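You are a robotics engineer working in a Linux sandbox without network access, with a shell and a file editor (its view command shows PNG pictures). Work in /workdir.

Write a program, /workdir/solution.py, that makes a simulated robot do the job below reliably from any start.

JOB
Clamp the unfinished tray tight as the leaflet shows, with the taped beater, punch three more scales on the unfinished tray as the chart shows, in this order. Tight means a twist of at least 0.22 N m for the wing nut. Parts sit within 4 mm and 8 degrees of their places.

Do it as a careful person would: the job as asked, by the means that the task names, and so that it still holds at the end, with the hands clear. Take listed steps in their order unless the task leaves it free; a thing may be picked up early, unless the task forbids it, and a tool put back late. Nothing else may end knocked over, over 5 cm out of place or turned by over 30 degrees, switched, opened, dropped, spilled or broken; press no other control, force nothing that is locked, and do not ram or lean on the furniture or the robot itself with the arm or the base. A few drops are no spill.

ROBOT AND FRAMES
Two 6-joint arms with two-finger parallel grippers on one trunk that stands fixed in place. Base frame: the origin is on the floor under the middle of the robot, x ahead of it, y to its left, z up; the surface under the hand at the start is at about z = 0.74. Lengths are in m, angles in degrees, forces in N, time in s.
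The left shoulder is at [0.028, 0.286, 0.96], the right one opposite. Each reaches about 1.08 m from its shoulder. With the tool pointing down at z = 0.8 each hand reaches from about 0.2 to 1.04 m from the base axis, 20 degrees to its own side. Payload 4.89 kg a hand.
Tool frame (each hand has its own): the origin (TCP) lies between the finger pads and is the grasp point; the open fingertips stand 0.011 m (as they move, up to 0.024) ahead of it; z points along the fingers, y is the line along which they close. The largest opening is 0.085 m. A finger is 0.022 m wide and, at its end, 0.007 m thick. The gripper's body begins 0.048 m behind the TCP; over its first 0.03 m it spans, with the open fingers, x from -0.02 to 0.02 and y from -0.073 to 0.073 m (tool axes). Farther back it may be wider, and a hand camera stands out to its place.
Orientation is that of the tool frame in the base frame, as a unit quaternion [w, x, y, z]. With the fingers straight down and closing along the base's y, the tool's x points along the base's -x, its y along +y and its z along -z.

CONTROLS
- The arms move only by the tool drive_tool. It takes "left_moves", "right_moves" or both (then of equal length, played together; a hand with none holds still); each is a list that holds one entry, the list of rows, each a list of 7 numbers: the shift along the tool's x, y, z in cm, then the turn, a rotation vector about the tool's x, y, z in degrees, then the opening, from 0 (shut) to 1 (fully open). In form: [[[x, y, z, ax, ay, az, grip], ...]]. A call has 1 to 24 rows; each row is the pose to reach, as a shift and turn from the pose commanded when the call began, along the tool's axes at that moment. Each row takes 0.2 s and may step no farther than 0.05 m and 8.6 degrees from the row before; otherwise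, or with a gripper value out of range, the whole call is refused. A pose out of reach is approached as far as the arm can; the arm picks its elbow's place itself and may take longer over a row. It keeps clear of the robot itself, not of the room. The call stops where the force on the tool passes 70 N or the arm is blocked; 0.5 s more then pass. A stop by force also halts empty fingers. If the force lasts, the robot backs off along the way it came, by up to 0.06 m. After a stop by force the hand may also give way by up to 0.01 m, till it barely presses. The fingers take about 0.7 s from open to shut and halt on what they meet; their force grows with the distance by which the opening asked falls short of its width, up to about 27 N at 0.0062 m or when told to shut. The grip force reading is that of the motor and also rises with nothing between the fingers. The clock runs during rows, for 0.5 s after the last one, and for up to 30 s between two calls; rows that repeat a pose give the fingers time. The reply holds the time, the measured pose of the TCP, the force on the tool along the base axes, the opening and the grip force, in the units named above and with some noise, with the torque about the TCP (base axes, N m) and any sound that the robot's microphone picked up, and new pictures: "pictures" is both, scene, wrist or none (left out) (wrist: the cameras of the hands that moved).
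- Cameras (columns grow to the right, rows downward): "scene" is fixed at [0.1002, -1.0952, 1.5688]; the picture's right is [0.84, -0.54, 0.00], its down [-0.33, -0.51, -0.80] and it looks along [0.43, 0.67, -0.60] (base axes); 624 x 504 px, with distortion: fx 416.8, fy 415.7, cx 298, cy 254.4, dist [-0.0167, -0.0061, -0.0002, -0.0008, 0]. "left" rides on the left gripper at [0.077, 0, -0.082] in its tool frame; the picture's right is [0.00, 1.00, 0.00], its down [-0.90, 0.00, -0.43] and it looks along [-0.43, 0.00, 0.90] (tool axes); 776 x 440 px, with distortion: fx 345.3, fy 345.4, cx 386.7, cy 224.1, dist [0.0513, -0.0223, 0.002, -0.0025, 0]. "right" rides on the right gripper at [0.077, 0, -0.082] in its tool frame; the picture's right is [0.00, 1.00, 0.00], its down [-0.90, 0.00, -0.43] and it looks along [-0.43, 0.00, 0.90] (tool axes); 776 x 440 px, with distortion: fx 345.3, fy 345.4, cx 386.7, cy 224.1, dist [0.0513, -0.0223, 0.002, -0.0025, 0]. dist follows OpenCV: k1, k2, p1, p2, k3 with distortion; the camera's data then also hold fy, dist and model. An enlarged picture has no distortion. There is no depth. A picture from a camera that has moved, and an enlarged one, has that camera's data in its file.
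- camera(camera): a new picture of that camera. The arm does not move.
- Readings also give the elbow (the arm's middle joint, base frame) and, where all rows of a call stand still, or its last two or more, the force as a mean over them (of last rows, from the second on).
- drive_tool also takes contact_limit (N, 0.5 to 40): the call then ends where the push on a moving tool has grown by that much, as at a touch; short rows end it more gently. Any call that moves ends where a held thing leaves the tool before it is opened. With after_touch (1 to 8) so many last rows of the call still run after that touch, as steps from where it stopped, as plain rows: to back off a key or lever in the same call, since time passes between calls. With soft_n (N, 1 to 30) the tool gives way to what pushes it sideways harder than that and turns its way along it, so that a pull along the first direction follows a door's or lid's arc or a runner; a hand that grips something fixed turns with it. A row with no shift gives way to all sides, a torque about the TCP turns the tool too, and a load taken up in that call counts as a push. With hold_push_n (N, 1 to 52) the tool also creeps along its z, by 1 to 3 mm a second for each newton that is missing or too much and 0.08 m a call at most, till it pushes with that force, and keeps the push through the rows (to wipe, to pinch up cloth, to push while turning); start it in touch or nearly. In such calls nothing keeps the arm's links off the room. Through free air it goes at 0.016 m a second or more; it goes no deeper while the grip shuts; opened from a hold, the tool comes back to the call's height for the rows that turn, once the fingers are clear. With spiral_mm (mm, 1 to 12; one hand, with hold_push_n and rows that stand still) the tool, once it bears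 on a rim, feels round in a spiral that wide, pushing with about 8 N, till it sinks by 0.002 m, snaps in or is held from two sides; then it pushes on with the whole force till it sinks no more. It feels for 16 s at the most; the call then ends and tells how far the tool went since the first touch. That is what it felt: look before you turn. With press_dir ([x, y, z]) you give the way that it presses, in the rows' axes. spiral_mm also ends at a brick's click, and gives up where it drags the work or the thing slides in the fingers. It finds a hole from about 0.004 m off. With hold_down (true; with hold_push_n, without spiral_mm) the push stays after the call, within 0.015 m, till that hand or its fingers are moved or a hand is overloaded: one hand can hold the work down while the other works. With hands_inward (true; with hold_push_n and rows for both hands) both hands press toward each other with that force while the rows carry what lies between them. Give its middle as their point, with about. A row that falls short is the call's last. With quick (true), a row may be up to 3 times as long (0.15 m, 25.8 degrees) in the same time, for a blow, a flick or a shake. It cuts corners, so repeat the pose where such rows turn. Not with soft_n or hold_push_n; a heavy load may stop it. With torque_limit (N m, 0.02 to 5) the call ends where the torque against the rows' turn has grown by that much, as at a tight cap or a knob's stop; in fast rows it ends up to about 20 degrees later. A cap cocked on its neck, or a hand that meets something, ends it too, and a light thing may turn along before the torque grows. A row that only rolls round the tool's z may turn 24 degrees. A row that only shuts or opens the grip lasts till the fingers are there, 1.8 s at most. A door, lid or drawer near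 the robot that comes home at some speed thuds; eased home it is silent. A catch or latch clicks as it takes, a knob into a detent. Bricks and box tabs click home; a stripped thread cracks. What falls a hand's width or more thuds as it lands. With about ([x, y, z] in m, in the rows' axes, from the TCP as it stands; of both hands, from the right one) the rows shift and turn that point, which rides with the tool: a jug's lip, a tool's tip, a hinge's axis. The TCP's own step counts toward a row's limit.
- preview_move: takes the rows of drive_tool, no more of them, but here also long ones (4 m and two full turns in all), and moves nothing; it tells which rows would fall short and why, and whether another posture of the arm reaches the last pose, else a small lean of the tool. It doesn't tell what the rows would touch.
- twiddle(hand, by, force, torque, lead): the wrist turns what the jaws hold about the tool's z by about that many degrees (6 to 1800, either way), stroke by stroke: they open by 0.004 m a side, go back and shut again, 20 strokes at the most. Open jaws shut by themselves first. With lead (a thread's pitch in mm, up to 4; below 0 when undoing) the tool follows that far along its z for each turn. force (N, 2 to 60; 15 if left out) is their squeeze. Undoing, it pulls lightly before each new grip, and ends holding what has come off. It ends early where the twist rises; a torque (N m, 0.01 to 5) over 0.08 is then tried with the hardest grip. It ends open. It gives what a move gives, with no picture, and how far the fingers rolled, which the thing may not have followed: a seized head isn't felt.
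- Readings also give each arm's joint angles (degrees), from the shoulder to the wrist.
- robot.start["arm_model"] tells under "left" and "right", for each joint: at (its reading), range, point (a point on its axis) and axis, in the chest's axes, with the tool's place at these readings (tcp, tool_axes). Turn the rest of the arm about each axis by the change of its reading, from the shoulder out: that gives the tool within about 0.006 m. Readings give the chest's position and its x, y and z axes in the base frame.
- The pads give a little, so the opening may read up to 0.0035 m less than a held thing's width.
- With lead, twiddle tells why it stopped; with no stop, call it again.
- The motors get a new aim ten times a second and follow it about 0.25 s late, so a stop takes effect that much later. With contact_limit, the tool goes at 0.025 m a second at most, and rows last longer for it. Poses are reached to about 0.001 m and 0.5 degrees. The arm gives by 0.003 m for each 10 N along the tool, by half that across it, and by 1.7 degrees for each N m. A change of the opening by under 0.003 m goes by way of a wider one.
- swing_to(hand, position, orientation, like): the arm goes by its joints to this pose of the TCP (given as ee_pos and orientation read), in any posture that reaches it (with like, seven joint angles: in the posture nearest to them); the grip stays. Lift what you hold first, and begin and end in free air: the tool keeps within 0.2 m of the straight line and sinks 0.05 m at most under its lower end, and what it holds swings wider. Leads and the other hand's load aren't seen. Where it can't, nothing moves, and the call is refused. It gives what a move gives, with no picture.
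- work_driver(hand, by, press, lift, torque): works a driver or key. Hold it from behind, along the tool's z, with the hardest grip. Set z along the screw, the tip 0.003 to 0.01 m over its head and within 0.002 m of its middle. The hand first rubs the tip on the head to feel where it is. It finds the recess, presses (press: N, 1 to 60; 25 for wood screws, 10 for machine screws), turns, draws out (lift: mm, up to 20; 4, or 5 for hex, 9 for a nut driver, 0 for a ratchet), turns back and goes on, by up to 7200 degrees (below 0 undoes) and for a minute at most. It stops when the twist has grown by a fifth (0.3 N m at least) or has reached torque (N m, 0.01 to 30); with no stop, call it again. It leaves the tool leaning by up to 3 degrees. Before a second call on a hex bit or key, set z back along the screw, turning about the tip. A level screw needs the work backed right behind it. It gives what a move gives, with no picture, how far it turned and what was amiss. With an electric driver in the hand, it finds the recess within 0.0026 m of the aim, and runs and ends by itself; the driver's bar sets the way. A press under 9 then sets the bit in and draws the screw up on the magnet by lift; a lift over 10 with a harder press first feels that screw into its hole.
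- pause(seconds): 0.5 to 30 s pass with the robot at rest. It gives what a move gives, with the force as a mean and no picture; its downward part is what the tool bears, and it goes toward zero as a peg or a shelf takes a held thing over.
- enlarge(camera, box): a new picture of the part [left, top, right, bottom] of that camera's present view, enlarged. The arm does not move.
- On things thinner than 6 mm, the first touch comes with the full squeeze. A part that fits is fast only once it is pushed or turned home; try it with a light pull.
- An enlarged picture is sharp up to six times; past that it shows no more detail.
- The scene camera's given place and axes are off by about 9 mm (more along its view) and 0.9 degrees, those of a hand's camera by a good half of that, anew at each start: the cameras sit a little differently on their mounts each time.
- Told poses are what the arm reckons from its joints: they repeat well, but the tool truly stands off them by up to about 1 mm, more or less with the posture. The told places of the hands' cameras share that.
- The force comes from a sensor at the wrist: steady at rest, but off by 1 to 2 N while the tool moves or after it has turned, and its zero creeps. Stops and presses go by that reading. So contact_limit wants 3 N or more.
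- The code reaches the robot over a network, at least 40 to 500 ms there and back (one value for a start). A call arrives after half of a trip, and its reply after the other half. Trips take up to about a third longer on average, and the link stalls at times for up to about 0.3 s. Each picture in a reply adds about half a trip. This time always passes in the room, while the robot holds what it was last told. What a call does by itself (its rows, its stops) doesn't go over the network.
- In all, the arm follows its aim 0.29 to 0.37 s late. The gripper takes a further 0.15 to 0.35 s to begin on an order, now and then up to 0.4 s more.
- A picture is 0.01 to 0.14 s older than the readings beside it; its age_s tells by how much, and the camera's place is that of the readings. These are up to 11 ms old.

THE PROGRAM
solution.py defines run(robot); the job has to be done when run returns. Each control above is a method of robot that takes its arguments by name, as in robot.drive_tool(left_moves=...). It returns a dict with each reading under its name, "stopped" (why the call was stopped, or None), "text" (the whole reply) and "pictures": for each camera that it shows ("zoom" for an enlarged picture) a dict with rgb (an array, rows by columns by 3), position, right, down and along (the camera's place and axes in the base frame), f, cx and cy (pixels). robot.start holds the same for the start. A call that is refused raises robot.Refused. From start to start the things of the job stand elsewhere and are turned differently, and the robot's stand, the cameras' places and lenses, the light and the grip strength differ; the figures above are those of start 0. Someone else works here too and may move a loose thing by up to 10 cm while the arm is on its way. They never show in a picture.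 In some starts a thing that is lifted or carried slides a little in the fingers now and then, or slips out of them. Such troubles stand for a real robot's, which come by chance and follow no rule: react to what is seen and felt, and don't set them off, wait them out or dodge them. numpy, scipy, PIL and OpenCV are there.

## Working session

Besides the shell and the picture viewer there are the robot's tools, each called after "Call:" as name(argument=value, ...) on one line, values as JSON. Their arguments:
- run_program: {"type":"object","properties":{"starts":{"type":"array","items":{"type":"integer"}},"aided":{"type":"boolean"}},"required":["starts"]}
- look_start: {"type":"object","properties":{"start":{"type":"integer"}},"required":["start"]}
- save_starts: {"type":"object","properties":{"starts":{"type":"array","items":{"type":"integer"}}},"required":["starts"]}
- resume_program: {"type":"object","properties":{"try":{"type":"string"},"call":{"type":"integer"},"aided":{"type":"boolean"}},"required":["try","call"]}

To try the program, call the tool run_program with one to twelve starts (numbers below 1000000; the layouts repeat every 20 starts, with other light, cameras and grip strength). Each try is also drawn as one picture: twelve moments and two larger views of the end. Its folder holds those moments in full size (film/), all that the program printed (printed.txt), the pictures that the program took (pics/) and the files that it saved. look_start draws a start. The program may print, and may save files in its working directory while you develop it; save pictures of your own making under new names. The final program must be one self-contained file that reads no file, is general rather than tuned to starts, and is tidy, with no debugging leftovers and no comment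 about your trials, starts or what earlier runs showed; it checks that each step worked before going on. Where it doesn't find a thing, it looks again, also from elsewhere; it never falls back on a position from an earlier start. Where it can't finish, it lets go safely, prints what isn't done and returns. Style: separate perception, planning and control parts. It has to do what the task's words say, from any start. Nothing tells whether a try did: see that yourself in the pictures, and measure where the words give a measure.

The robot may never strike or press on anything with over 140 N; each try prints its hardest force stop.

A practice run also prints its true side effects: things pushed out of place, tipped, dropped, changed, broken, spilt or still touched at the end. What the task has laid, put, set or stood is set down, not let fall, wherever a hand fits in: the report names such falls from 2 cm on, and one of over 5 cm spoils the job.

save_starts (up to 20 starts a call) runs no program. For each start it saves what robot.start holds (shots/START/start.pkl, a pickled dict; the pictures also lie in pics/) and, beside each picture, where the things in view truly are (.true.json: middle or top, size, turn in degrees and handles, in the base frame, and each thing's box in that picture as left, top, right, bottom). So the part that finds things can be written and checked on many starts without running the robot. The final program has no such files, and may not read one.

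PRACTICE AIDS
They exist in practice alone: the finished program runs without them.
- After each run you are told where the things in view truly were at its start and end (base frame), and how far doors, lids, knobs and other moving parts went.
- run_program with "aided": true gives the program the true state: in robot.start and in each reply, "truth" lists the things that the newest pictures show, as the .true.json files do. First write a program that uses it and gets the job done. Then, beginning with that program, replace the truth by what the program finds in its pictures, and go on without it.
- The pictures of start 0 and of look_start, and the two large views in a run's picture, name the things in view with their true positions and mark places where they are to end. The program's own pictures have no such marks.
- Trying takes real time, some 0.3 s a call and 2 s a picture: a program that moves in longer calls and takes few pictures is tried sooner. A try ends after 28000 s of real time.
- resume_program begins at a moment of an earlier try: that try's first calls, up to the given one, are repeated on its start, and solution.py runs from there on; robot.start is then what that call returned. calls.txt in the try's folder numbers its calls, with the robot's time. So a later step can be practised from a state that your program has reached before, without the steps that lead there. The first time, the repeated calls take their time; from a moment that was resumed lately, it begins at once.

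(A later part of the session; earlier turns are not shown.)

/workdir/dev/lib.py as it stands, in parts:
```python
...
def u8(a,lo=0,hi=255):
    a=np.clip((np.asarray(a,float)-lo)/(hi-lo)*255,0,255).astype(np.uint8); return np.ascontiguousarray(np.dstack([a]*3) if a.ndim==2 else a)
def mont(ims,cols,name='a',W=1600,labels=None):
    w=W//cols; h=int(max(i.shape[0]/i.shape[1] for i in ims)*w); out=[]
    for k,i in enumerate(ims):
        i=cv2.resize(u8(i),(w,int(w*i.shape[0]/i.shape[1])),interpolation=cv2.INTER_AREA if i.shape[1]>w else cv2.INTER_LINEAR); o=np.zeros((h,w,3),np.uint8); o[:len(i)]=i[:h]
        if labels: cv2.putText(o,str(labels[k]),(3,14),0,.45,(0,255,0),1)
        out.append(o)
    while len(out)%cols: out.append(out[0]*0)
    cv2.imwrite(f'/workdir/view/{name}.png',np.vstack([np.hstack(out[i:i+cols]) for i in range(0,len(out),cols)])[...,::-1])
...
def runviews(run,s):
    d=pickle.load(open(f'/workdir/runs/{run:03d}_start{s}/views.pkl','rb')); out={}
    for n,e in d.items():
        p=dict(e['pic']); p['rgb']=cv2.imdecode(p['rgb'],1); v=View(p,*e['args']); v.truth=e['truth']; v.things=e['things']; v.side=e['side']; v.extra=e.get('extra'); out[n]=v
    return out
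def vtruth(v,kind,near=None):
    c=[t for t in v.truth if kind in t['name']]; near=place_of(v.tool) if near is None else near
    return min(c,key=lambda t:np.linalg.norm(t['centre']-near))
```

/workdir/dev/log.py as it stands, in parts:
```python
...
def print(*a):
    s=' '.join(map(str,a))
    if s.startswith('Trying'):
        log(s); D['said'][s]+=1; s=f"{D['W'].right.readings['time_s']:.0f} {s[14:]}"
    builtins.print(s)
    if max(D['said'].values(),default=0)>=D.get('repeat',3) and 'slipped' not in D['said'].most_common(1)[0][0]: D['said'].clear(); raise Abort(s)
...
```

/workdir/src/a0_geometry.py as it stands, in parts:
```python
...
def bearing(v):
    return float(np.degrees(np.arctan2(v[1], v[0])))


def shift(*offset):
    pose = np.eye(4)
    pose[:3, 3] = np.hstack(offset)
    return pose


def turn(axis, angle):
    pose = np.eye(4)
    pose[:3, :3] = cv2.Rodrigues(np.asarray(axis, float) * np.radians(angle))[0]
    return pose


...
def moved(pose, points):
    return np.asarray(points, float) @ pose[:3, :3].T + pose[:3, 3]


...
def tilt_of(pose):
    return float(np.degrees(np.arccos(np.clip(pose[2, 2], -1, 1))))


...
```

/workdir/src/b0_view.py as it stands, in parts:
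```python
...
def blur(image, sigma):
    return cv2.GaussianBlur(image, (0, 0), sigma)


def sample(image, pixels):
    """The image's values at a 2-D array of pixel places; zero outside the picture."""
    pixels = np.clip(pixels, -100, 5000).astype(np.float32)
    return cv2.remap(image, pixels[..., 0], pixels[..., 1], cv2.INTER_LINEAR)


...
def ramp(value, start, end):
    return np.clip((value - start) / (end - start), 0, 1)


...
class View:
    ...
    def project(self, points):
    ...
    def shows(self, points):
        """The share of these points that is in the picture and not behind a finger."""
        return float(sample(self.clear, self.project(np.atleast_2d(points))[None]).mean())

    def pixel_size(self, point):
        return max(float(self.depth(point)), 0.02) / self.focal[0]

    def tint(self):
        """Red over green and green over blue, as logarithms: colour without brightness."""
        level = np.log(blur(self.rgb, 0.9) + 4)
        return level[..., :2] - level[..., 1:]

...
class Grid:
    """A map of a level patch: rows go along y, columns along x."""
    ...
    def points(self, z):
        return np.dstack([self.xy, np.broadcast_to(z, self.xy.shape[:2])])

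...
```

View /workdir/view/a.png

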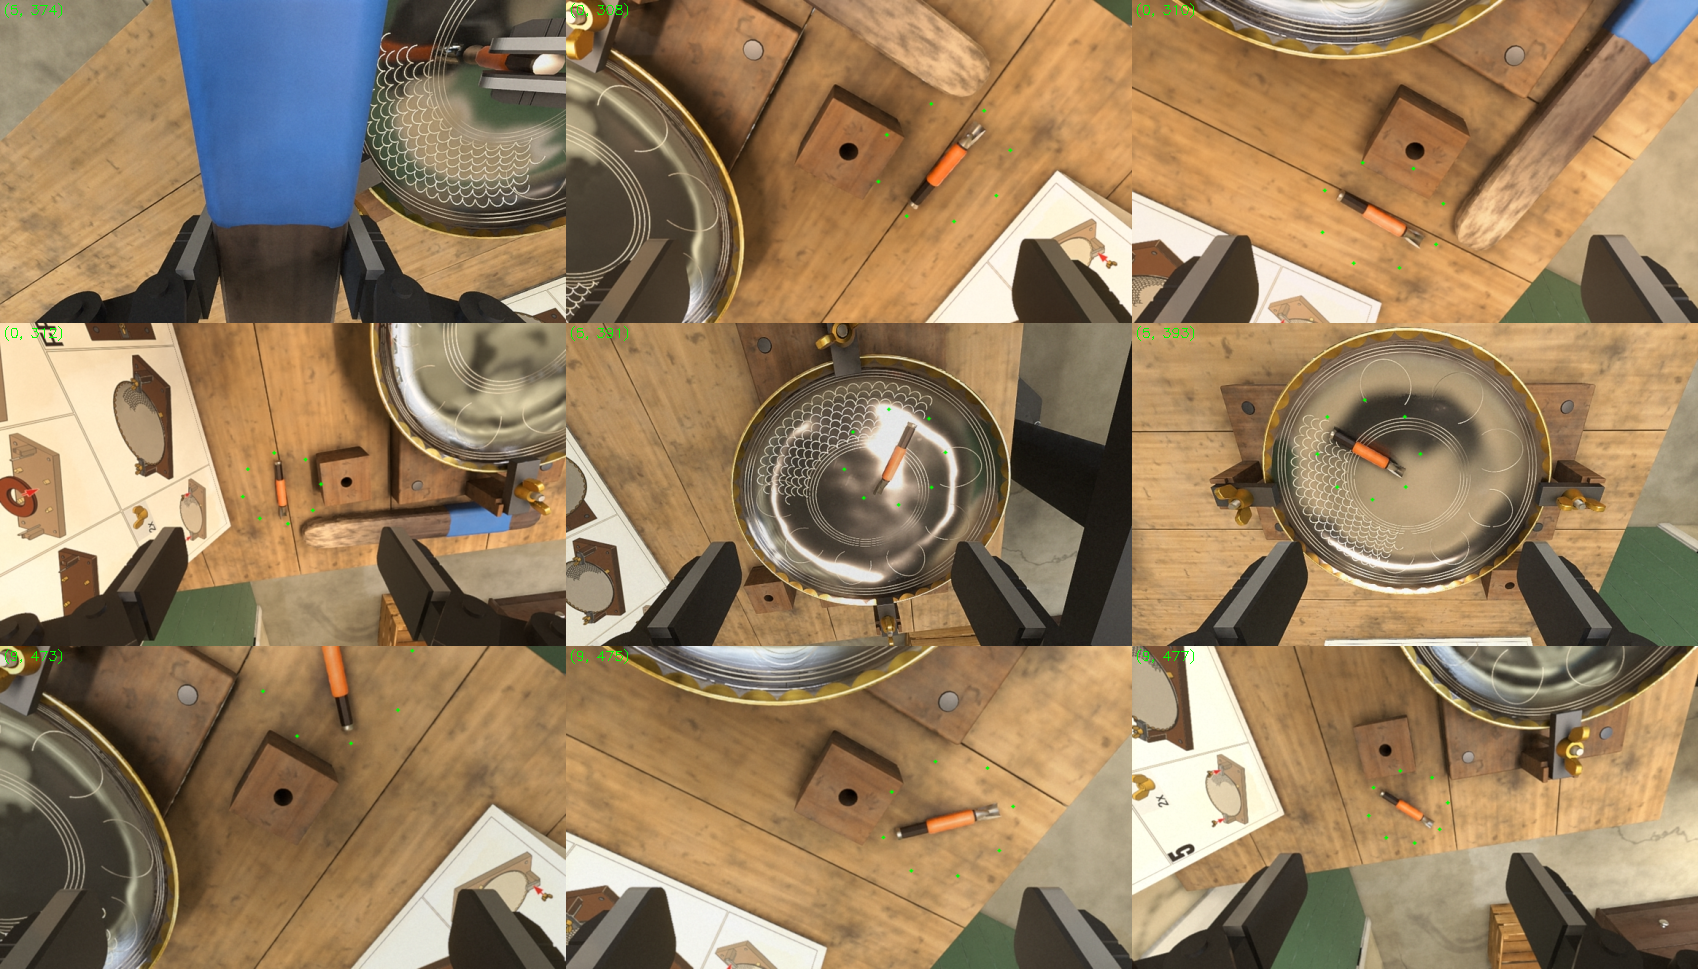

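```bash
cd /workdir/dev; export OMP_NUM_THREADS=1; cat > t13.py <<'E'
from lib import *
I=[];L=[]
for s in (0,2,4,5,7,9,13,15):
    V=runviews(44,s); k=0; o=[]
    for n,v in V.items():
        c=[t for t in v.truth if 'punch' in t['name']]
        if c and v.wood is not None and c[0]['tilt']>45 and v.shows([c[0]['centre']]):
            p=v.project(np.array([c[0]['centre']]))[None]; o.append(f"{v.side[0]}{np.round(sample((v.tint()-v.wood).astype(np.float32),p)[0,0].astype(float),2).tolist()}")
    print(s,v.wood.round(2),*o[::max(1,len(o)//7)])
print(c[0])
E
python t13.py
```

```text
0 [0.3  0.47] r[0.38, 0.42] r[0.16, 0.04] r[0.2, 0.1] r[0.18, 0.08] r[0.12, -0.0] r[0.14, 0.03] r[0.21, 0.12] r[0.18, 0.1]
2 [0.23 0.37] r[0.49, 0.71] r[0.41, 0.45] r[0.22, 0.19] r[0.5, 0.67] r[0.3, 0.34] r[0.21, 0.19] r[0.5, 0.72] r[0.3, 0.33]
4 [0.22 0.4 ] r[0.25, 0.08] r[0.37, 0.36] r[0.5, 0.63] r[0.53, 0.62] r[0.39, 0.41] r[0.44, 0.52] r[0.23, 0.18] r[0.55, 0.56] r[0.27, 0.23]
5 [0.24 0.39] r[0.21, 0.12] r[0.14, 0.05] r[0.25, 0.22] r[0.09, 0.02] r[0.09, 0.03] r[0.17, 0.09] r[0.13, 0.08] r[0.11, 0.05]
7 [0.28 0.45] r[0.5, 0.54] r[0.18, 0.13] l[0.42, 0.53] r[0.49, 0.46] r[0.28, 0.19] l[0.41, 0.51] r[0.49, 0.49] r[0.14, 0.13] l[0.42, 0.55]
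9 [0.25 0.4 ] r[0.2, 0.14] r[0.18, 0.11] r[0.31, 0.32] r[0.03, -0.07] r[0.18, 0.11] r[0.16, 0.1] r[0.24, 0.19] r[0.11, -0.0]
13 [0.23 0.44] r[0.42, 0.46] l[0.32, 0.28] r[0.0, -0.08] r[0.29, 0.26] r[0.2, 0.08] r[0.19, 0.13] r[0.19, 0.13] r[0.17, 0.11]
15 [0.28 0.44] r[0.27, 0.32] r[0.22, 0.16] r[0.29, 0.23] r[0.49, 0.88] l[0.22, 0.12] r[0.27, 0.23] l[0.12, -0.0] r[0.59, 1.14] l[0.6, 1.17] r[0.52, 1.18]
{'name': 'orange punch', 'centre': [0.69, 0.029, 0.796], 'size': [0.013, 0.013, 0.096], 'yaw': 0.0, 'tilt': 180, 'foot_top_z': [0.748, 0.843]}
```

```bash
cd /workdir/dev; export OMP_NUM_THREADS=1; cat > t13.py <<'E'
from lib import *
I=[];L=[]
for s,ks in ((0,(1,4)),(5,(2,3)),(9,(3,)),(13,(2,4)),(15,(6,))):
    V=runviews(44,s); vs=[v for v in V.values() if v.wood is not None and any('punch' in t['name'] and t['tilt']>45 and v.shows([t['centre']]) for t in v.truth)]
    for k in ks:
        v=vs[k]; red,yel=(v.tint()-v.wood).transpose(2,0,1); R=blur(v.rgb[...,0],.9)
        m=ramp(R*red,12,34)*ramp(yel-1.7*red,.4,.2); I+=[v.rgb,m*255]
mont(I,4,W=1700)
E
python t13.py
```

```text
(no output)
```

View /workdir/view/a.png

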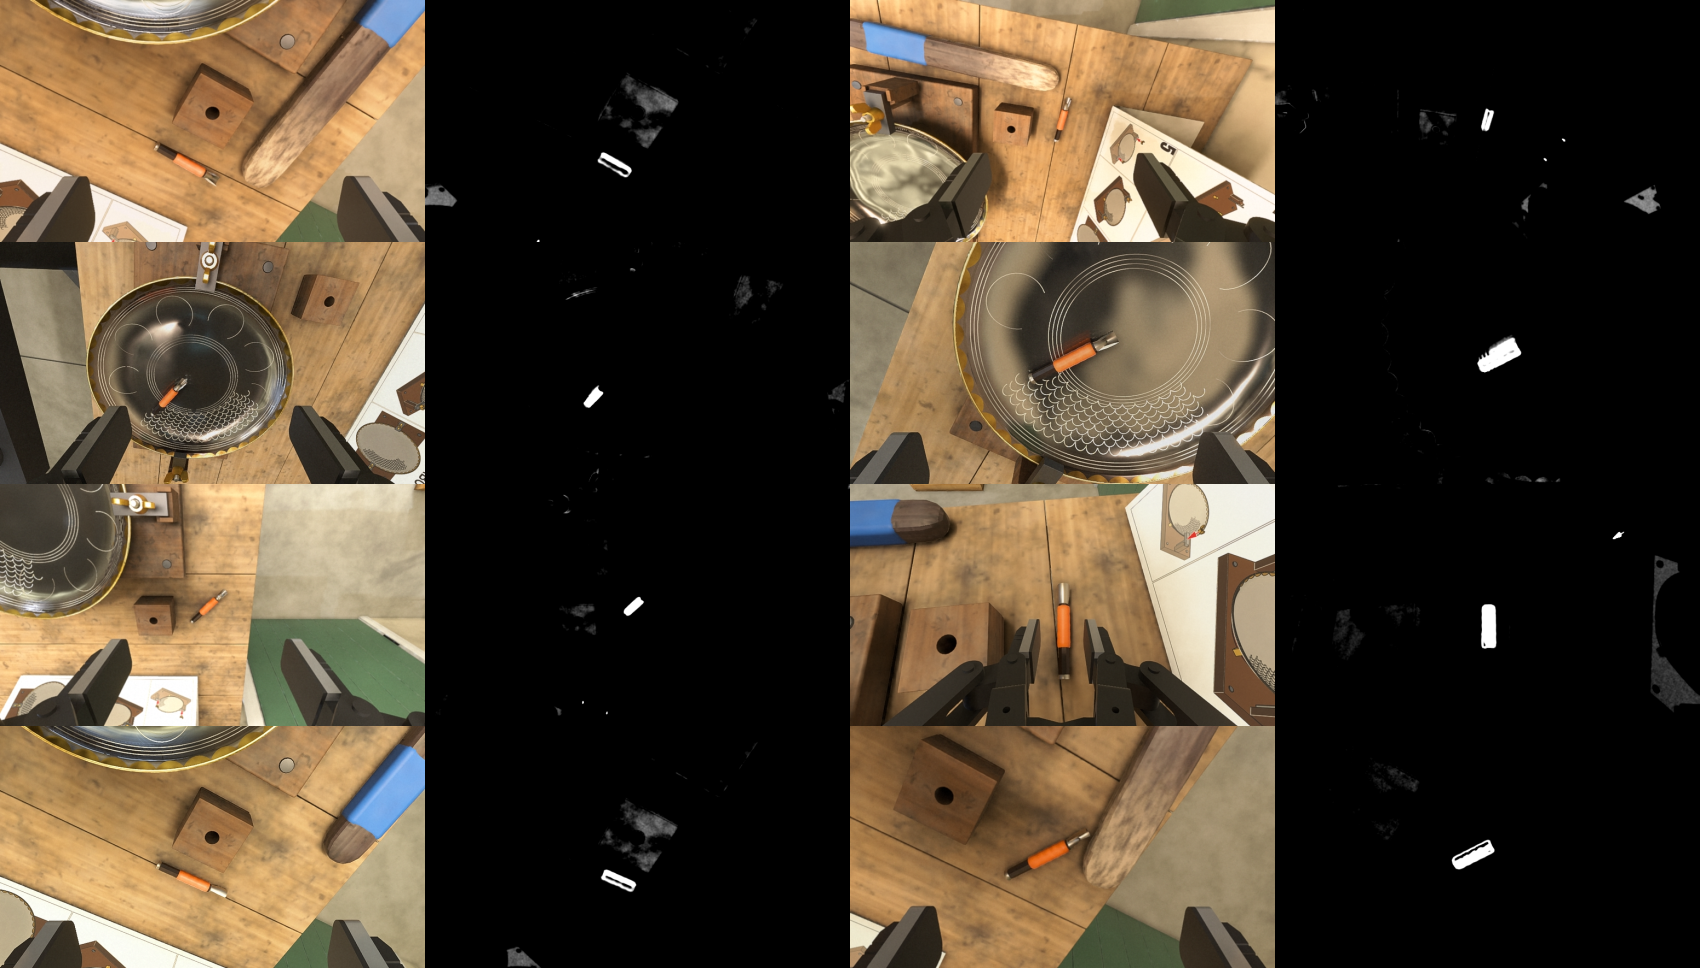

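```bash
cd /workdir/dev; export OMP_NUM_THREADS=1; cat > t13.py <<'E'
from lib import *
I=[];L=[]
for s in (13,15,7,2,4):
    V=runviews(44,s); vs=[(n,v) for n,v in V.items() if v.wood is not None and v.side=='right' and any('punch' in t['name'] and t['tilt']==90 and t['centre'][2]<.75 and v.shows([t['centre']]) and v.focal[0]>380 or 0 for t in v.truth)] or [(n,v) for n,v in V.items() if v.wood is not None and v.side=='right' and any('punch' in t['name'] and t['tilt']==90 and t['centre'][2]<.75 and v.shows([t['centre']]) for t in v.truth)]
    vs.sort(key=lambda e:e[1].pixel_size(vtruth(e[1],'punch')['centre']))
    for n,v in vs[:2]:
        c=np.array(vtruth(v,'punch')['centre']); c[2]=.7466
        red,yel=(v.tint()-v.wood).transpose(2,0,1); m=(ramp(blur(v.rgb[...,0],.9)*red,18,40)).astype(np.float32)
        g=Grid((-.03,-.03),(.03,.03),.0003); P=g.points(0)+c; w=sample(m,v.project(P))>.7; Q=P[w]; mu=Q.mean(0); a=bearing(np.linalg.svd(Q-mu,full_matrices=False)[2][0])
        g=Grid((-.06,-.012),(.06,.012),.0001); im=u8(sample(v.rgb,v.project(moved(shift(mu)@turn(Z,a),g.points(0)))))
        if im[100:140,850:950].mean()>im[100:140,250:350].mean(): im=np.ascontiguousarray(im[::-1,::-1])
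        for x in range(0,1200,50): im[:12 if x%100 else 24,x]=(0,255,0)
        I.append(im); L.append((s,n,round(180-tilt_of(v.pose))))
mont(I[:7],1,W=1200,labels=L)
E
python t13.py
```

```text
(no output)
```

View /workdir/view/a.png

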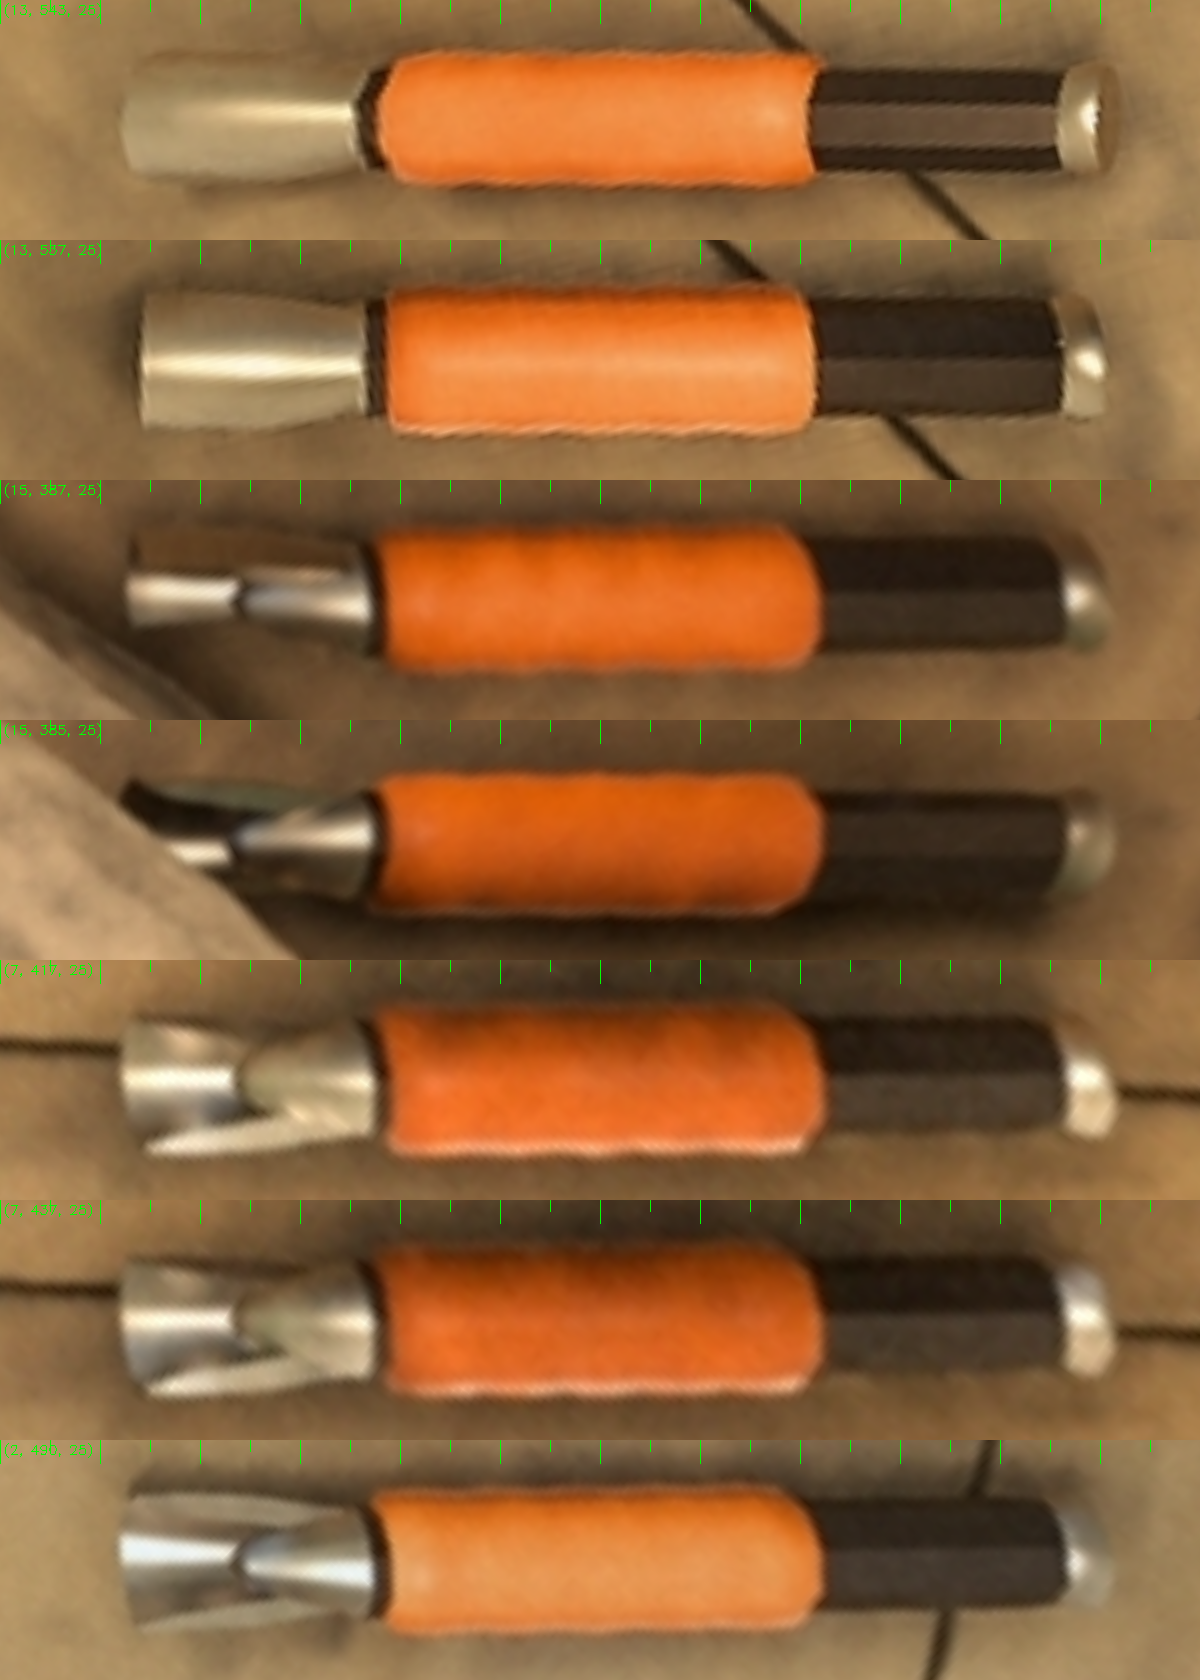

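```bash
cd /workdir; wc -l src/*.py dev/*.py | tail -40; cat src/a1_sizes.py src/b0_view.py src/b1_fit.py
```

```text
    41 dev/base0.py
    71 dev/cal0.py
    51 dev/cal1.py
    56 dev/cal2.py
    69 dev/collect1.py
    71 dev/ctl0.py
   163 dev/e.py
     9 dev/ed.py
    27 dev/geo1.py
    30 dev/geo2.py
    31 dev/geo3.py
    56 dev/lib.py
    97 dev/log.py
    11 dev/m.py
    11 dev/mont.py
     7 dev/nuts.py
    53 dev/par0.py
    14 dev/pk.py
    10 dev/pm.py
    22 dev/pun0.py
    16 dev/t1.py
    14 dev/t10.py
    16 dev/t11.py
     6 dev/t12.py
    14 dev/t13.py
    41 dev/t2.py
    26 dev/t3.py
     7 dev/t4.py
    22 dev/t5.py
    19 dev/t6.py
     6 dev/t7.py
    30 dev/t8.py
    10 dev/t9.py
     6 dev/t_cal.py
    10 dev/th.py
    14 dev/truths.py
    23 dev/wd.py
    22 dev/x1.py
    15 dev/x2.py
  3345 total
def box(x, y, z):
    """The corners of a box that spans the given ranges."""
    return np.array(list(itertools.product(x, y, z)), float)


def ring(radius, z, count=24):
    return radius * heading(np.arange(count) * 360.0 / count) + z * Z


# ---- The hand -------------------------------------------------------------------------

FULL_OPENING = 0.085
CAMERA = shift(0.077, 0, -0.082) @ turn(Z, 90) @ turn(X, -25.52)


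def tip_reach(opening):
    """How far the fingertips stand ahead of the TCP."""
    return np.sqrt(0.057 ** 2 - (opening / 2 - 0.006) ** 2) - 0.0327


def finger_solids(opening):
    """The corners of the pads, backings, knuckles and links in the tool's frame."""
    half, tip = opening / 2, tip_reach(opening)
    one = [box((-0.011, 0.011), (half, half + 0.008), (tip - 0.038, tip)),
           box((-0.008, 0.008), (half + 0.008, half + 0.016), (tip - 0.040, tip - 0.007)),
           box((-0.015, 0.015), (half + 0.006, half + 0.028), (tip - 0.052, tip - 0.035)),
           np.vstack([box((-0.020, 0.020), (half + 0.002, half + 0.031), (tip - 0.051,)),
                      box((-0.020, 0.020), (0.007, 0.063 + 0.22 * half), (-0.090, -0.075))])]
    return one + [corners * [1, -1, 1] for corners in one]


# ---- The things: each has its own frame, with the origin in the middle of its foot -----

TABLE = 0.740
BOARD_HALF, BOARD_TOP = (0.109, 0.217), 0.030
STUD_Y, STUD_TOP, HEEL_Y, HEEL_TOP = 0.179, 0.1207, 0.205, 0.087
BLOCK_HALF, BLOCK_TOP, HOLE_FLOOR = 0.032, 0.045, 0.008
PAD_OUTER, PAD_INNER, PAD_TOP = 0.0915, 0.041, 0.014
TRAY_RADIUS, TRAY_TOP = 0.161, 0.042
STRAP_HALF, STRAP_TOP = (0.033, 0.012), 0.012
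NUT_SPAN, NUT_TOP = 0.046, 0.0265
BEATER_HALF, BEATER_TOP = (0.179, 0.0235), 0.030
PUNCH_LENGTH, SLEEVE_RADIUS = 0.096, 0.0066

SCALE_RADIUS, FIELD_BEARING = 0.0064, 25.4
ROW_RADII = 0.0754 + 0.0078 * np.arange(8)
ROW_SLOTS = (36, 40, 43, 47, 51, 55, 59, 62)
FIELD_SPANS = ((-5, 5), (-6, 5), (-7, 6), (-8, 7), (-8, 7), (-10, 7), (-10, 8), (-11, 8))


def tray_height(radius):
    """The height of the tray's inner face over its foot."""
    return np.interp(radius, [0.105, 0.110, 0.115, 0.120, 0.125, 0.130, 0.1426, 0.148, 0.159],
                     [0.011, 0.0119, 0.0129, 0.0142, 0.0159, 0.0182, 0.0267, 0.0327, 0.042])


def on_tray(points):
    return np.c_[points[:, :2], tray_height(np.hypot(points[:, 0], points[:, 1]))]


def slot_pose(row, index):
    """A scale's place in the tray's frame, x toward the rim. The index falls clockwise."""
    angle = FIELD_BEARING + (index + row % 2 / 2) * 360.0 / ROW_SLOTS[row]
    return turn(Z, angle) @ shift(ROW_RADII[row], 0, tray_height(ROW_RADII[row]))


def scale_arc(slot, count=9, half_angle=75):
    return on_tray(moved(slot, SCALE_RADIUS * heading(np.linspace(-half_angle, half_angle, count))))


# ======================================================================================
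# Perception
# ======================================================================================


def blur(image, sigma):
    return cv2.GaussianBlur(image, (0, 0), sigma)


def sample(image, pixels):
    """The image's values at a 2-D array of pixel places; zero outside the picture."""
    pixels = np.clip(pixels, -100, 5000).astype(np.float32)
    return cv2.remap(image, pixels[..., 0], pixels[..., 1], cv2.INTER_LINEAR)


def fill_hull(image, pixels, value):
    corners = np.round(np.clip(pixels, -4000, 4000) * 16).astype(np.int32)
    cv2.fillConvexPoly(image, cv2.convexHull(corners), value, shift=4)


def ramp(value, start, end):
    return np.clip((value - start) / (end - start), 0, 1)


COLOURS = {
    "brass": lambda red, yellow: ramp(yellow, 0.10, 0.45) * ramp(red, 0.48, 0.36),
    "red": lambda red, yellow: ramp(red, 0.12, 0.28) * ramp(yellow, 0.65, 0.40),
    "orange": lambda red, yellow: ramp(red, 0.24, 0.42) * ramp(yellow, 0.20, 0.50),
    "steel": lambda red, yellow: ramp(red + yellow, -0.13, -0.35) * ramp(red + yellow, -1.1, -0.8),
    "dull": lambda red, yellow: ramp(red + yellow, -0.06, -0.20),
    "blue": lambda red, yellow: ramp(red + yellow, -0.68, -1.00),
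    "wood": lambda red, yellow: ramp(np.hypot(red, 0.6 * yellow), 0.14, 0.09),
}


class View:
    """A hand camera's picture, and the place from which it was taken."""

    def __init__(self, picture, tool_place, opening, mount=None, wood=None):
        self.rgb = np.asarray(picture["rgb"], np.float32)
        self.focal = np.array([picture["f"], picture.get("fy", picture["f"])])
        self.middle = np.array([picture["cx"], picture["cy"]])
        self.distortion = np.array(picture.get("dist", np.zeros(5)), float)
        axes = Rotation.from_matrix(np.c_[picture["right"], picture["down"], picture["along"]])
        self.tool = shift(tool_place)
        self.tool[:3, :3] = axes.as_matrix() @ CAMERA[:3, :3].T
        self.opening, self.wood = opening, wood
        self.maps = {}
        self.set_mount(mount)

    def set_mount(self, mount):
        """Take in how the camera sits (None while that is unknown) and mask the fingers."""
        self.pose = self.tool @ CAMERA @ (np.eye(4) if mount is None else mount)
        self.clear = np.ones(self.rgb.shape[:2], np.float32)
        self.hide(self.tool, finger_solids(self.opening), 0.006 if mount is None else 0.0007)

    def hide(self, pose, solids, margin):
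        """Mask what these convex solids cover."""
        for corners in solids:
            grown = (corners[:, None] + box(*[(-margin, margin)] * 3)).reshape(-1, 3)
            fill_hull(self.clear, self.project(moved(pose, grown)), 0)

    def depth(self, points):
        return (np.asarray(points) - self.pose[:3, 3]) @ self.pose[:3, 2]

    def project(self, points):
        local = (np.asarray(points, float) - self.pose[:3, 3]) @ self.pose[:3, :3]
        depth = np.maximum(local[..., 2], 0.004)
        x, y = local[..., 0] / depth, local[..., 1] / depth
        k1, k2, p1, p2 = self.distortion[:4]
        r2 = np.minimum(x * x + y * y, 2.0)
        gain = 1 + k1 * r2 + k2 * r2 * r2 + 2 * p1 * np.clip(y, -2, 2) + 2 * p2 * np.clip(x, -2, 2)
        return np.stack([x * gain + p2 * r2, y * gain + p1 * r2], -1) * self.focal + self.middle

    def rays(self, pixels):
        """The directions of these pixels, in the camera's axes."""
        flat = ((np.asarray(pixels, float) - self.middle) / self.focal).reshape(-1, 1, 2)
        flat = cv2.undistortPoints(flat, np.eye(3), self.distortion).reshape(-1, 2)
        return np.c_[flat, np.ones(len(flat))]

    def on_level(self, pixels, z):
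        return meet_level(self.pose, self.rays(pixels), z)

    def shows(self, points):
        """The share of these points that is in the picture and not behind a finger."""
        return float(sample(self.clear, self.project(np.atleast_2d(points))[None]).mean())

    def pixel_size(self, point):
        return max(float(self.depth(point)), 0.02) / self.focal[0]

    def tint(self):
        """Red over green and green over blue, as logarithms: colour without brightness."""
        level = np.log(blur(self.rgb, 0.9) + 4)
        return level[..., :2] - level[..., 1:]

    def colour(self, name):
        """How much each pixel is of the named colour, from 0 to 1, judged against the table's wood."""
        if name not in self.maps:
            red, yellow = (self.tint() - self.wood).astype(np.float32).transpose(2, 0, 1)
            self.maps[name] = COLOURS[name](red, yellow)
        return self.maps[name]


def meet_level(camera, rays, z):
    rays = rays @ camera[:3, :3].T
    return camera[:3, 3] + rays * ((z - camera[2, 3]) / np.minimum(rays[:, 2], -1e-3))[:, None]


class Grid:
    """A map of a level patch: rows go along y, columns along x."""

    def __init__(self, low, high, cell):
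        self.low, self.cell = np.array(low[:2], float), cell
        self.xy = np.stack(np.meshgrid(np.arange(low[0], high[0], cell), np.arange(low[1], high[1], cell)), -1)

    def points(self, z):
        return np.dstack([self.xy, np.broadcast_to(z, self.xy.shape[:2])])

    def places(self, cells, z):
        cells = np.atleast_2d(cells)
        return np.c_[self.low + cells * self.cell, np.full(len(cells), z)]

    def cells(self, points):
        return (np.asarray(points)[..., :2] - self.low) / self.cell


BENCH = (0.16, -1.04), (1.12, 0.40)


# ---- How the cameras sit on their mounts ----------------------------------------------


def table_grain(view, grid):
    """The picture laid onto the table top, its grain brought out, and where it can be trusted."""
    pixels = view.project(grid.points(TABLE))
    grey = np.log(sample(view.rgb.mean(2), pixels) + 10)
    grain = blur(grey, 1.0) - blur(grey, 6.0)
    grain /= np.sqrt(blur(grain * grain, 10.0)) + 0.005
    trusted = cv2.erode((sample(view.clear, pixels) > 0.99).astype(np.uint8), np.ones((31, 31)))
    return np.clip(128 + 35 * grain, 0, 255).astype(np.uint8), trusted


def match_grain(first, second):
    """Pairs of cells at which two pictures of the table show the same spot."""
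    spots = cv2.goodFeaturesToTrack(first[0], 200, 0.001, 18, mask=first[1] & second[1], blockSize=11)
    if spots is None:
        return np.zeros((0, 2, 2))
    found = cv2.calcOpticalFlowPyrLK(first[0], second[0], spots, None, winSize=(25, 25), maxLevel=3)[0]
    pairs = np.concatenate([spots, found], 1)
    pairs = pairs[np.linalg.norm(pairs[:, 0] - pairs[:, 1], axis=1) < 45]
    patches = [[cv2.getRectSubPix(image[0], (25, 25), (float(x), float(y)))
                for image, (x, y) in zip((first, second), pair)] for pair in pairs]
    likeness = np.array([cv2.matchTemplate(*two, cv2.TM_CCOEFF_NORMED)[0, 0] for two in patches])
    return pairs[likeness > 0.8]


def wood_tint(views):
    """The table's colour to one camera: the commonest of the warm colours that it sees."""
    tints = np.vstack([view.tint()[view.clear > 0][::7] for view in views])
    warmth = tints.sum(1)
    tints = tints[warmth > np.percentile(warmth, 93) - 0.2]
    counts, reds, yellows = np.histogram2d(*tints.T, bins=np.arange(-0.2, 1.2, 0.01))
    i, j = np.unravel_index(blur(counts, 2.0).argmax(), counts.shape)
    return np.array([reds[i], yellows[j]]) + 0.005


def calibrate(views_by_side):
    """Each camera's offset on its mount: the one with which all views agree on the table's grain."""
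    sides = list(views_by_side)
    views = [(sides.index(side), view) for side in sides for view in views_by_side[side]]
    grid = Grid(*BENCH, 0.0013)
    offsets = np.zeros(6 * len(sides))

    def gaps(offsets):
        mounts = [screw(six) for six in offsets.reshape(-1, 6)]
        cameras = [view.tool @ CAMERA @ mounts[k] for k, view in views]
        return np.vstack([meet_level(cameras[i], a, TABLE) - meet_level(cameras[j], b, TABLE)
                          for i, j, a, b in matches])[:, :2]

    def softened(offsets, scale):
        gap = gaps(offsets) / scale
        return (gap / np.sqrt(1 + (gap ** 2).sum(1, keepdims=True))).ravel()

    for scales in ((0.010, 0.003, 0.001), (0.002, 0.0005)):
        grains = [table_grain(view, grid) for _, view in views]
        matches = []
        for i, j in itertools.combinations(range(len(views)), 2):
            pairs = match_grain(grains[i], grains[j])
            if len(pairs) > 3:
                both = zip((views[i][1], views[j][1]), pairs.transpose(1, 0, 2))
                matches.append((i, j, *(v.rays(v.project(grid.places(cells, TABLE))) for v, cells in both)))
        for scale in scales:
            offsets = least_squares(softened, offsets, args=(scale,), x_scale=0.001, max_nfev=30).x
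        mounts = [screw(six) for six in offsets.reshape(-1, 6)]
        for k, view in views:
            view.set_mount(mounts[k])
    agreeing = int((np.linalg.norm(gaps(offsets), axis=1) < 0.001).sum())
    return dict(zip(sides, mounts)), agreeing


# ---- Fitting a shape's outline to pictures --------------------------------------------

LEVEL = np.array([0.02, 0.02, 0, 0, 0, 0.5])
BETWEEN_PADS = np.array([0.01, 0.001, 0.01, 0, 0.2, 0])
FREE = np.array([0.02, 0.02, 0.02, 0.3, 0.3, 0.5])


class Shape:
    """What a thing looks like: convex solids of a colour each, and curves ("edge" or bright "line").

    Of a shiny bar only the upper face shows its own colour; its sides mirror what it lies on.
    """

    def __init__(self, solids=(), curves=(), spacing=0.002, shiny_bar=False):
        self.solids, self.spacing, self.shiny_bar = solids, spacing, shiny_bar
        self.curves = {}
        for cue in {cue for _, cue in curves}:
            lines = [line for line, its_cue in curves if its_cue == cue]
            self.curves[cue] = (np.vstack(lines), unit(np.vstack([np.gradient(p, axis=0) for p in lines])))

    def outline(self, pose, view, with_curves=True):
        """The outline as seen: a list of (cue, points in the thing's frame, normals in the picture)."""
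        parts, hulls = [], []
        for corners, cue in self.solids:
            if self.shiny_bar:
                corners = corners[corners @ unit(pose[2, :3] ** 9) > (corners @ unit(pose[2, :3] ** 9)).mean()]
            pixels = view.project(moved(pose, corners))
            order = cv2.convexHull(pixels.astype(np.float32), returnPoints=False)[:, 0]
            loop = np.r_[order, order[0]]
            sides = np.diff(pixels[loop], axis=0)
            normals = unit(sides[:, ::-1] * [1, -1])
            lengths = np.r_[0, np.cumsum(np.linalg.norm(np.diff(corners[loop], axis=0), axis=1))]
            marks = np.arange(self.spacing / 2, lengths[-1], self.spacing)
            points = np.stack([np.interp(marks, lengths, axis) for axis in corners[loop].T], 1)
            parts.append((cue, points, normals[np.searchsorted(lengths, marks) - 1]))
            hulls.append((normals, (normals * pixels[order]).sum(1)))
        for cue, (points, tangents) in self.curves.items() if with_curves else ():
            along = view.project(moved(pose, points + 1e-4 * tangents)) - view.project(moved(pose, points))
            parts.append((cue, points, unit(along[:, ::-1] * [1, -1])))
        seen = []
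        for k, (cue, points, normals) in enumerate(parts):
            placed = moved(pose, points)
            pixels = view.project(placed)
            keep = (sample(view.clear, pixels[None])[0] > 0.99) & (view.depth(placed) > 0.02)
            for j, (planes, offsets) in enumerate(hulls):
                if j != k and k < len(hulls) and (j < k or parts[j][0] == cue):
                    keep &= (pixels @ planes.T - offsets).max(1) > 1.5
            if keep.any():
                seen.append((cue, points[keep], normals[keep]))
        return seen


def across(view, image, pixels, normals, offsets):
    """An image's values along the outline's normals, averaged over a short stretch of the outline."""
    places = pixels[:, None] + offsets[..., None] * normals[:, None]
    along = normals[:, None, ::-1] * [1.2, -1.2]
    values = sum(sample(image, places + k * along) for k in (-1, 0, 1)) / 3
    return values, sample(view.clear, places) > 0.99


def cue_strength(view, cue, pixels, normals, offsets, width):
    """How strongly the cue shows at each offset along each normal; width is its blur, in offsets."""
    def smooth(rows, sigma):
        return cv2.GaussianBlur(rows, (int(3 * sigma) * 2 + 3, 1), sigma, borderType=cv2.BORDER_REPLICATE)

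    values, clear = across(view, view.colour(cue) if cue in COLOURS else view.rgb, pixels, normals, offsets)
    if cue == "line":
        level = np.log(values.mean(2) + 25)
        strength = 12 * (smooth(level, width) - smooth(level, 2.2 * width))
    elif cue == "edge":
        level = np.log(smooth(values, width) + 30)
        slope = np.gradient(level - 0.6 * level.mean(2, keepdims=True), axis=1)
        strength = 12 * width * np.linalg.norm(slope, axis=2)
    else:
        strength = -3 * width * np.gradient(smooth(values, width), axis=1)
    strength = np.maximum(strength, 0) * (smooth(clear.astype(np.float32), 2 * width) > 0.98)
    return strength / (strength.max(1, keepdims=True) + 0.25)


def fit_once(shape, pose, views, reach, freedom, pivot, fine):
    """Move the pose so that its outline falls on what the pictures show within reach of it."""
    steps = np.linspace(-1.25, 1.25, 51)
    nudges = [pivot @ screw(1e-4 * row) @ inverse(pivot) @ pose for row in np.diag(freedom)]
    slopes, strengths = [], []
    for view in views:
        for cue, points, normals in shape.outline(pose, view, fine):
            placed = moved(pose, points)
            pixels = view.project(placed)
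            span = np.maximum(reach * view.focal[0] / view.depth(placed), 3.0)[:, None]
            width = max(1.0, 16 / span.mean())
            cue = "edge" if fine and cue in COLOURS else cue
            strengths.append(cue_strength(view, cue, pixels, normals, span * steps, width) ** 3)
            drift = [((view.project(moved(nudge, points)) - pixels) * normals).sum(1) for nudge in nudges]
            slopes.append(np.stack(drift, 1) / span * 1e4)
    if not slopes:
        return pose
    slopes, strengths, change = np.vstack(slopes), np.vstack(strengths), np.zeros(6)
    for window in np.geomspace(0.7, 0.15, 9):
        weights = strengths * np.exp(-0.5 * ((steps - (slopes @ change)[:, None]) / window) ** 2)
        aims = weights @ steps / (weights.sum(1) + 1e-9)
        weighted = slopes.T * weights.max(1)
        change = np.linalg.solve(weighted @ slopes + 4 * window ** 2 * np.eye(6), weighted @ aims)
    return pivot @ screw(change * freedom) @ inverse(pivot) @ pose


def fit(shape, pose, views, reaches, freedom=LEVEL, pivot=None):
    """Fit in passes of falling reach: by colour first, by sharp edges and curves at the end.

    freedom gives how far the pose may be off along and about the pivot's axes.
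    """
    for reach in reaches:
        about = shift(place_of(pose)) if pivot is None else pivot
        pose = fit_once(shape, pose, views, reach, freedom, about, fine=reach < 0.0026)
    return pose


def likeness(shape, pose, views):
    """How much of the shape's outline shows as a border of its colour, from 0 to 1."""
    borders = [np.zeros(12)]
    for view in views:
        step = max(0.0015 / view.pixel_size(place_of(pose)), 1.6)
        for cue, points, normals in shape.outline(pose, view, with_curves=False):
            if cue in COLOURS:
                pixels = view.project(moved(pose, points))
                values, clear = across(view, view.colour(cue), pixels, normals, np.array([[-step, step]]))
                borders.append((values[:, 0] - values[:, 1])[clear.all(1)])
    return float(np.concatenate(borders).mean())
```

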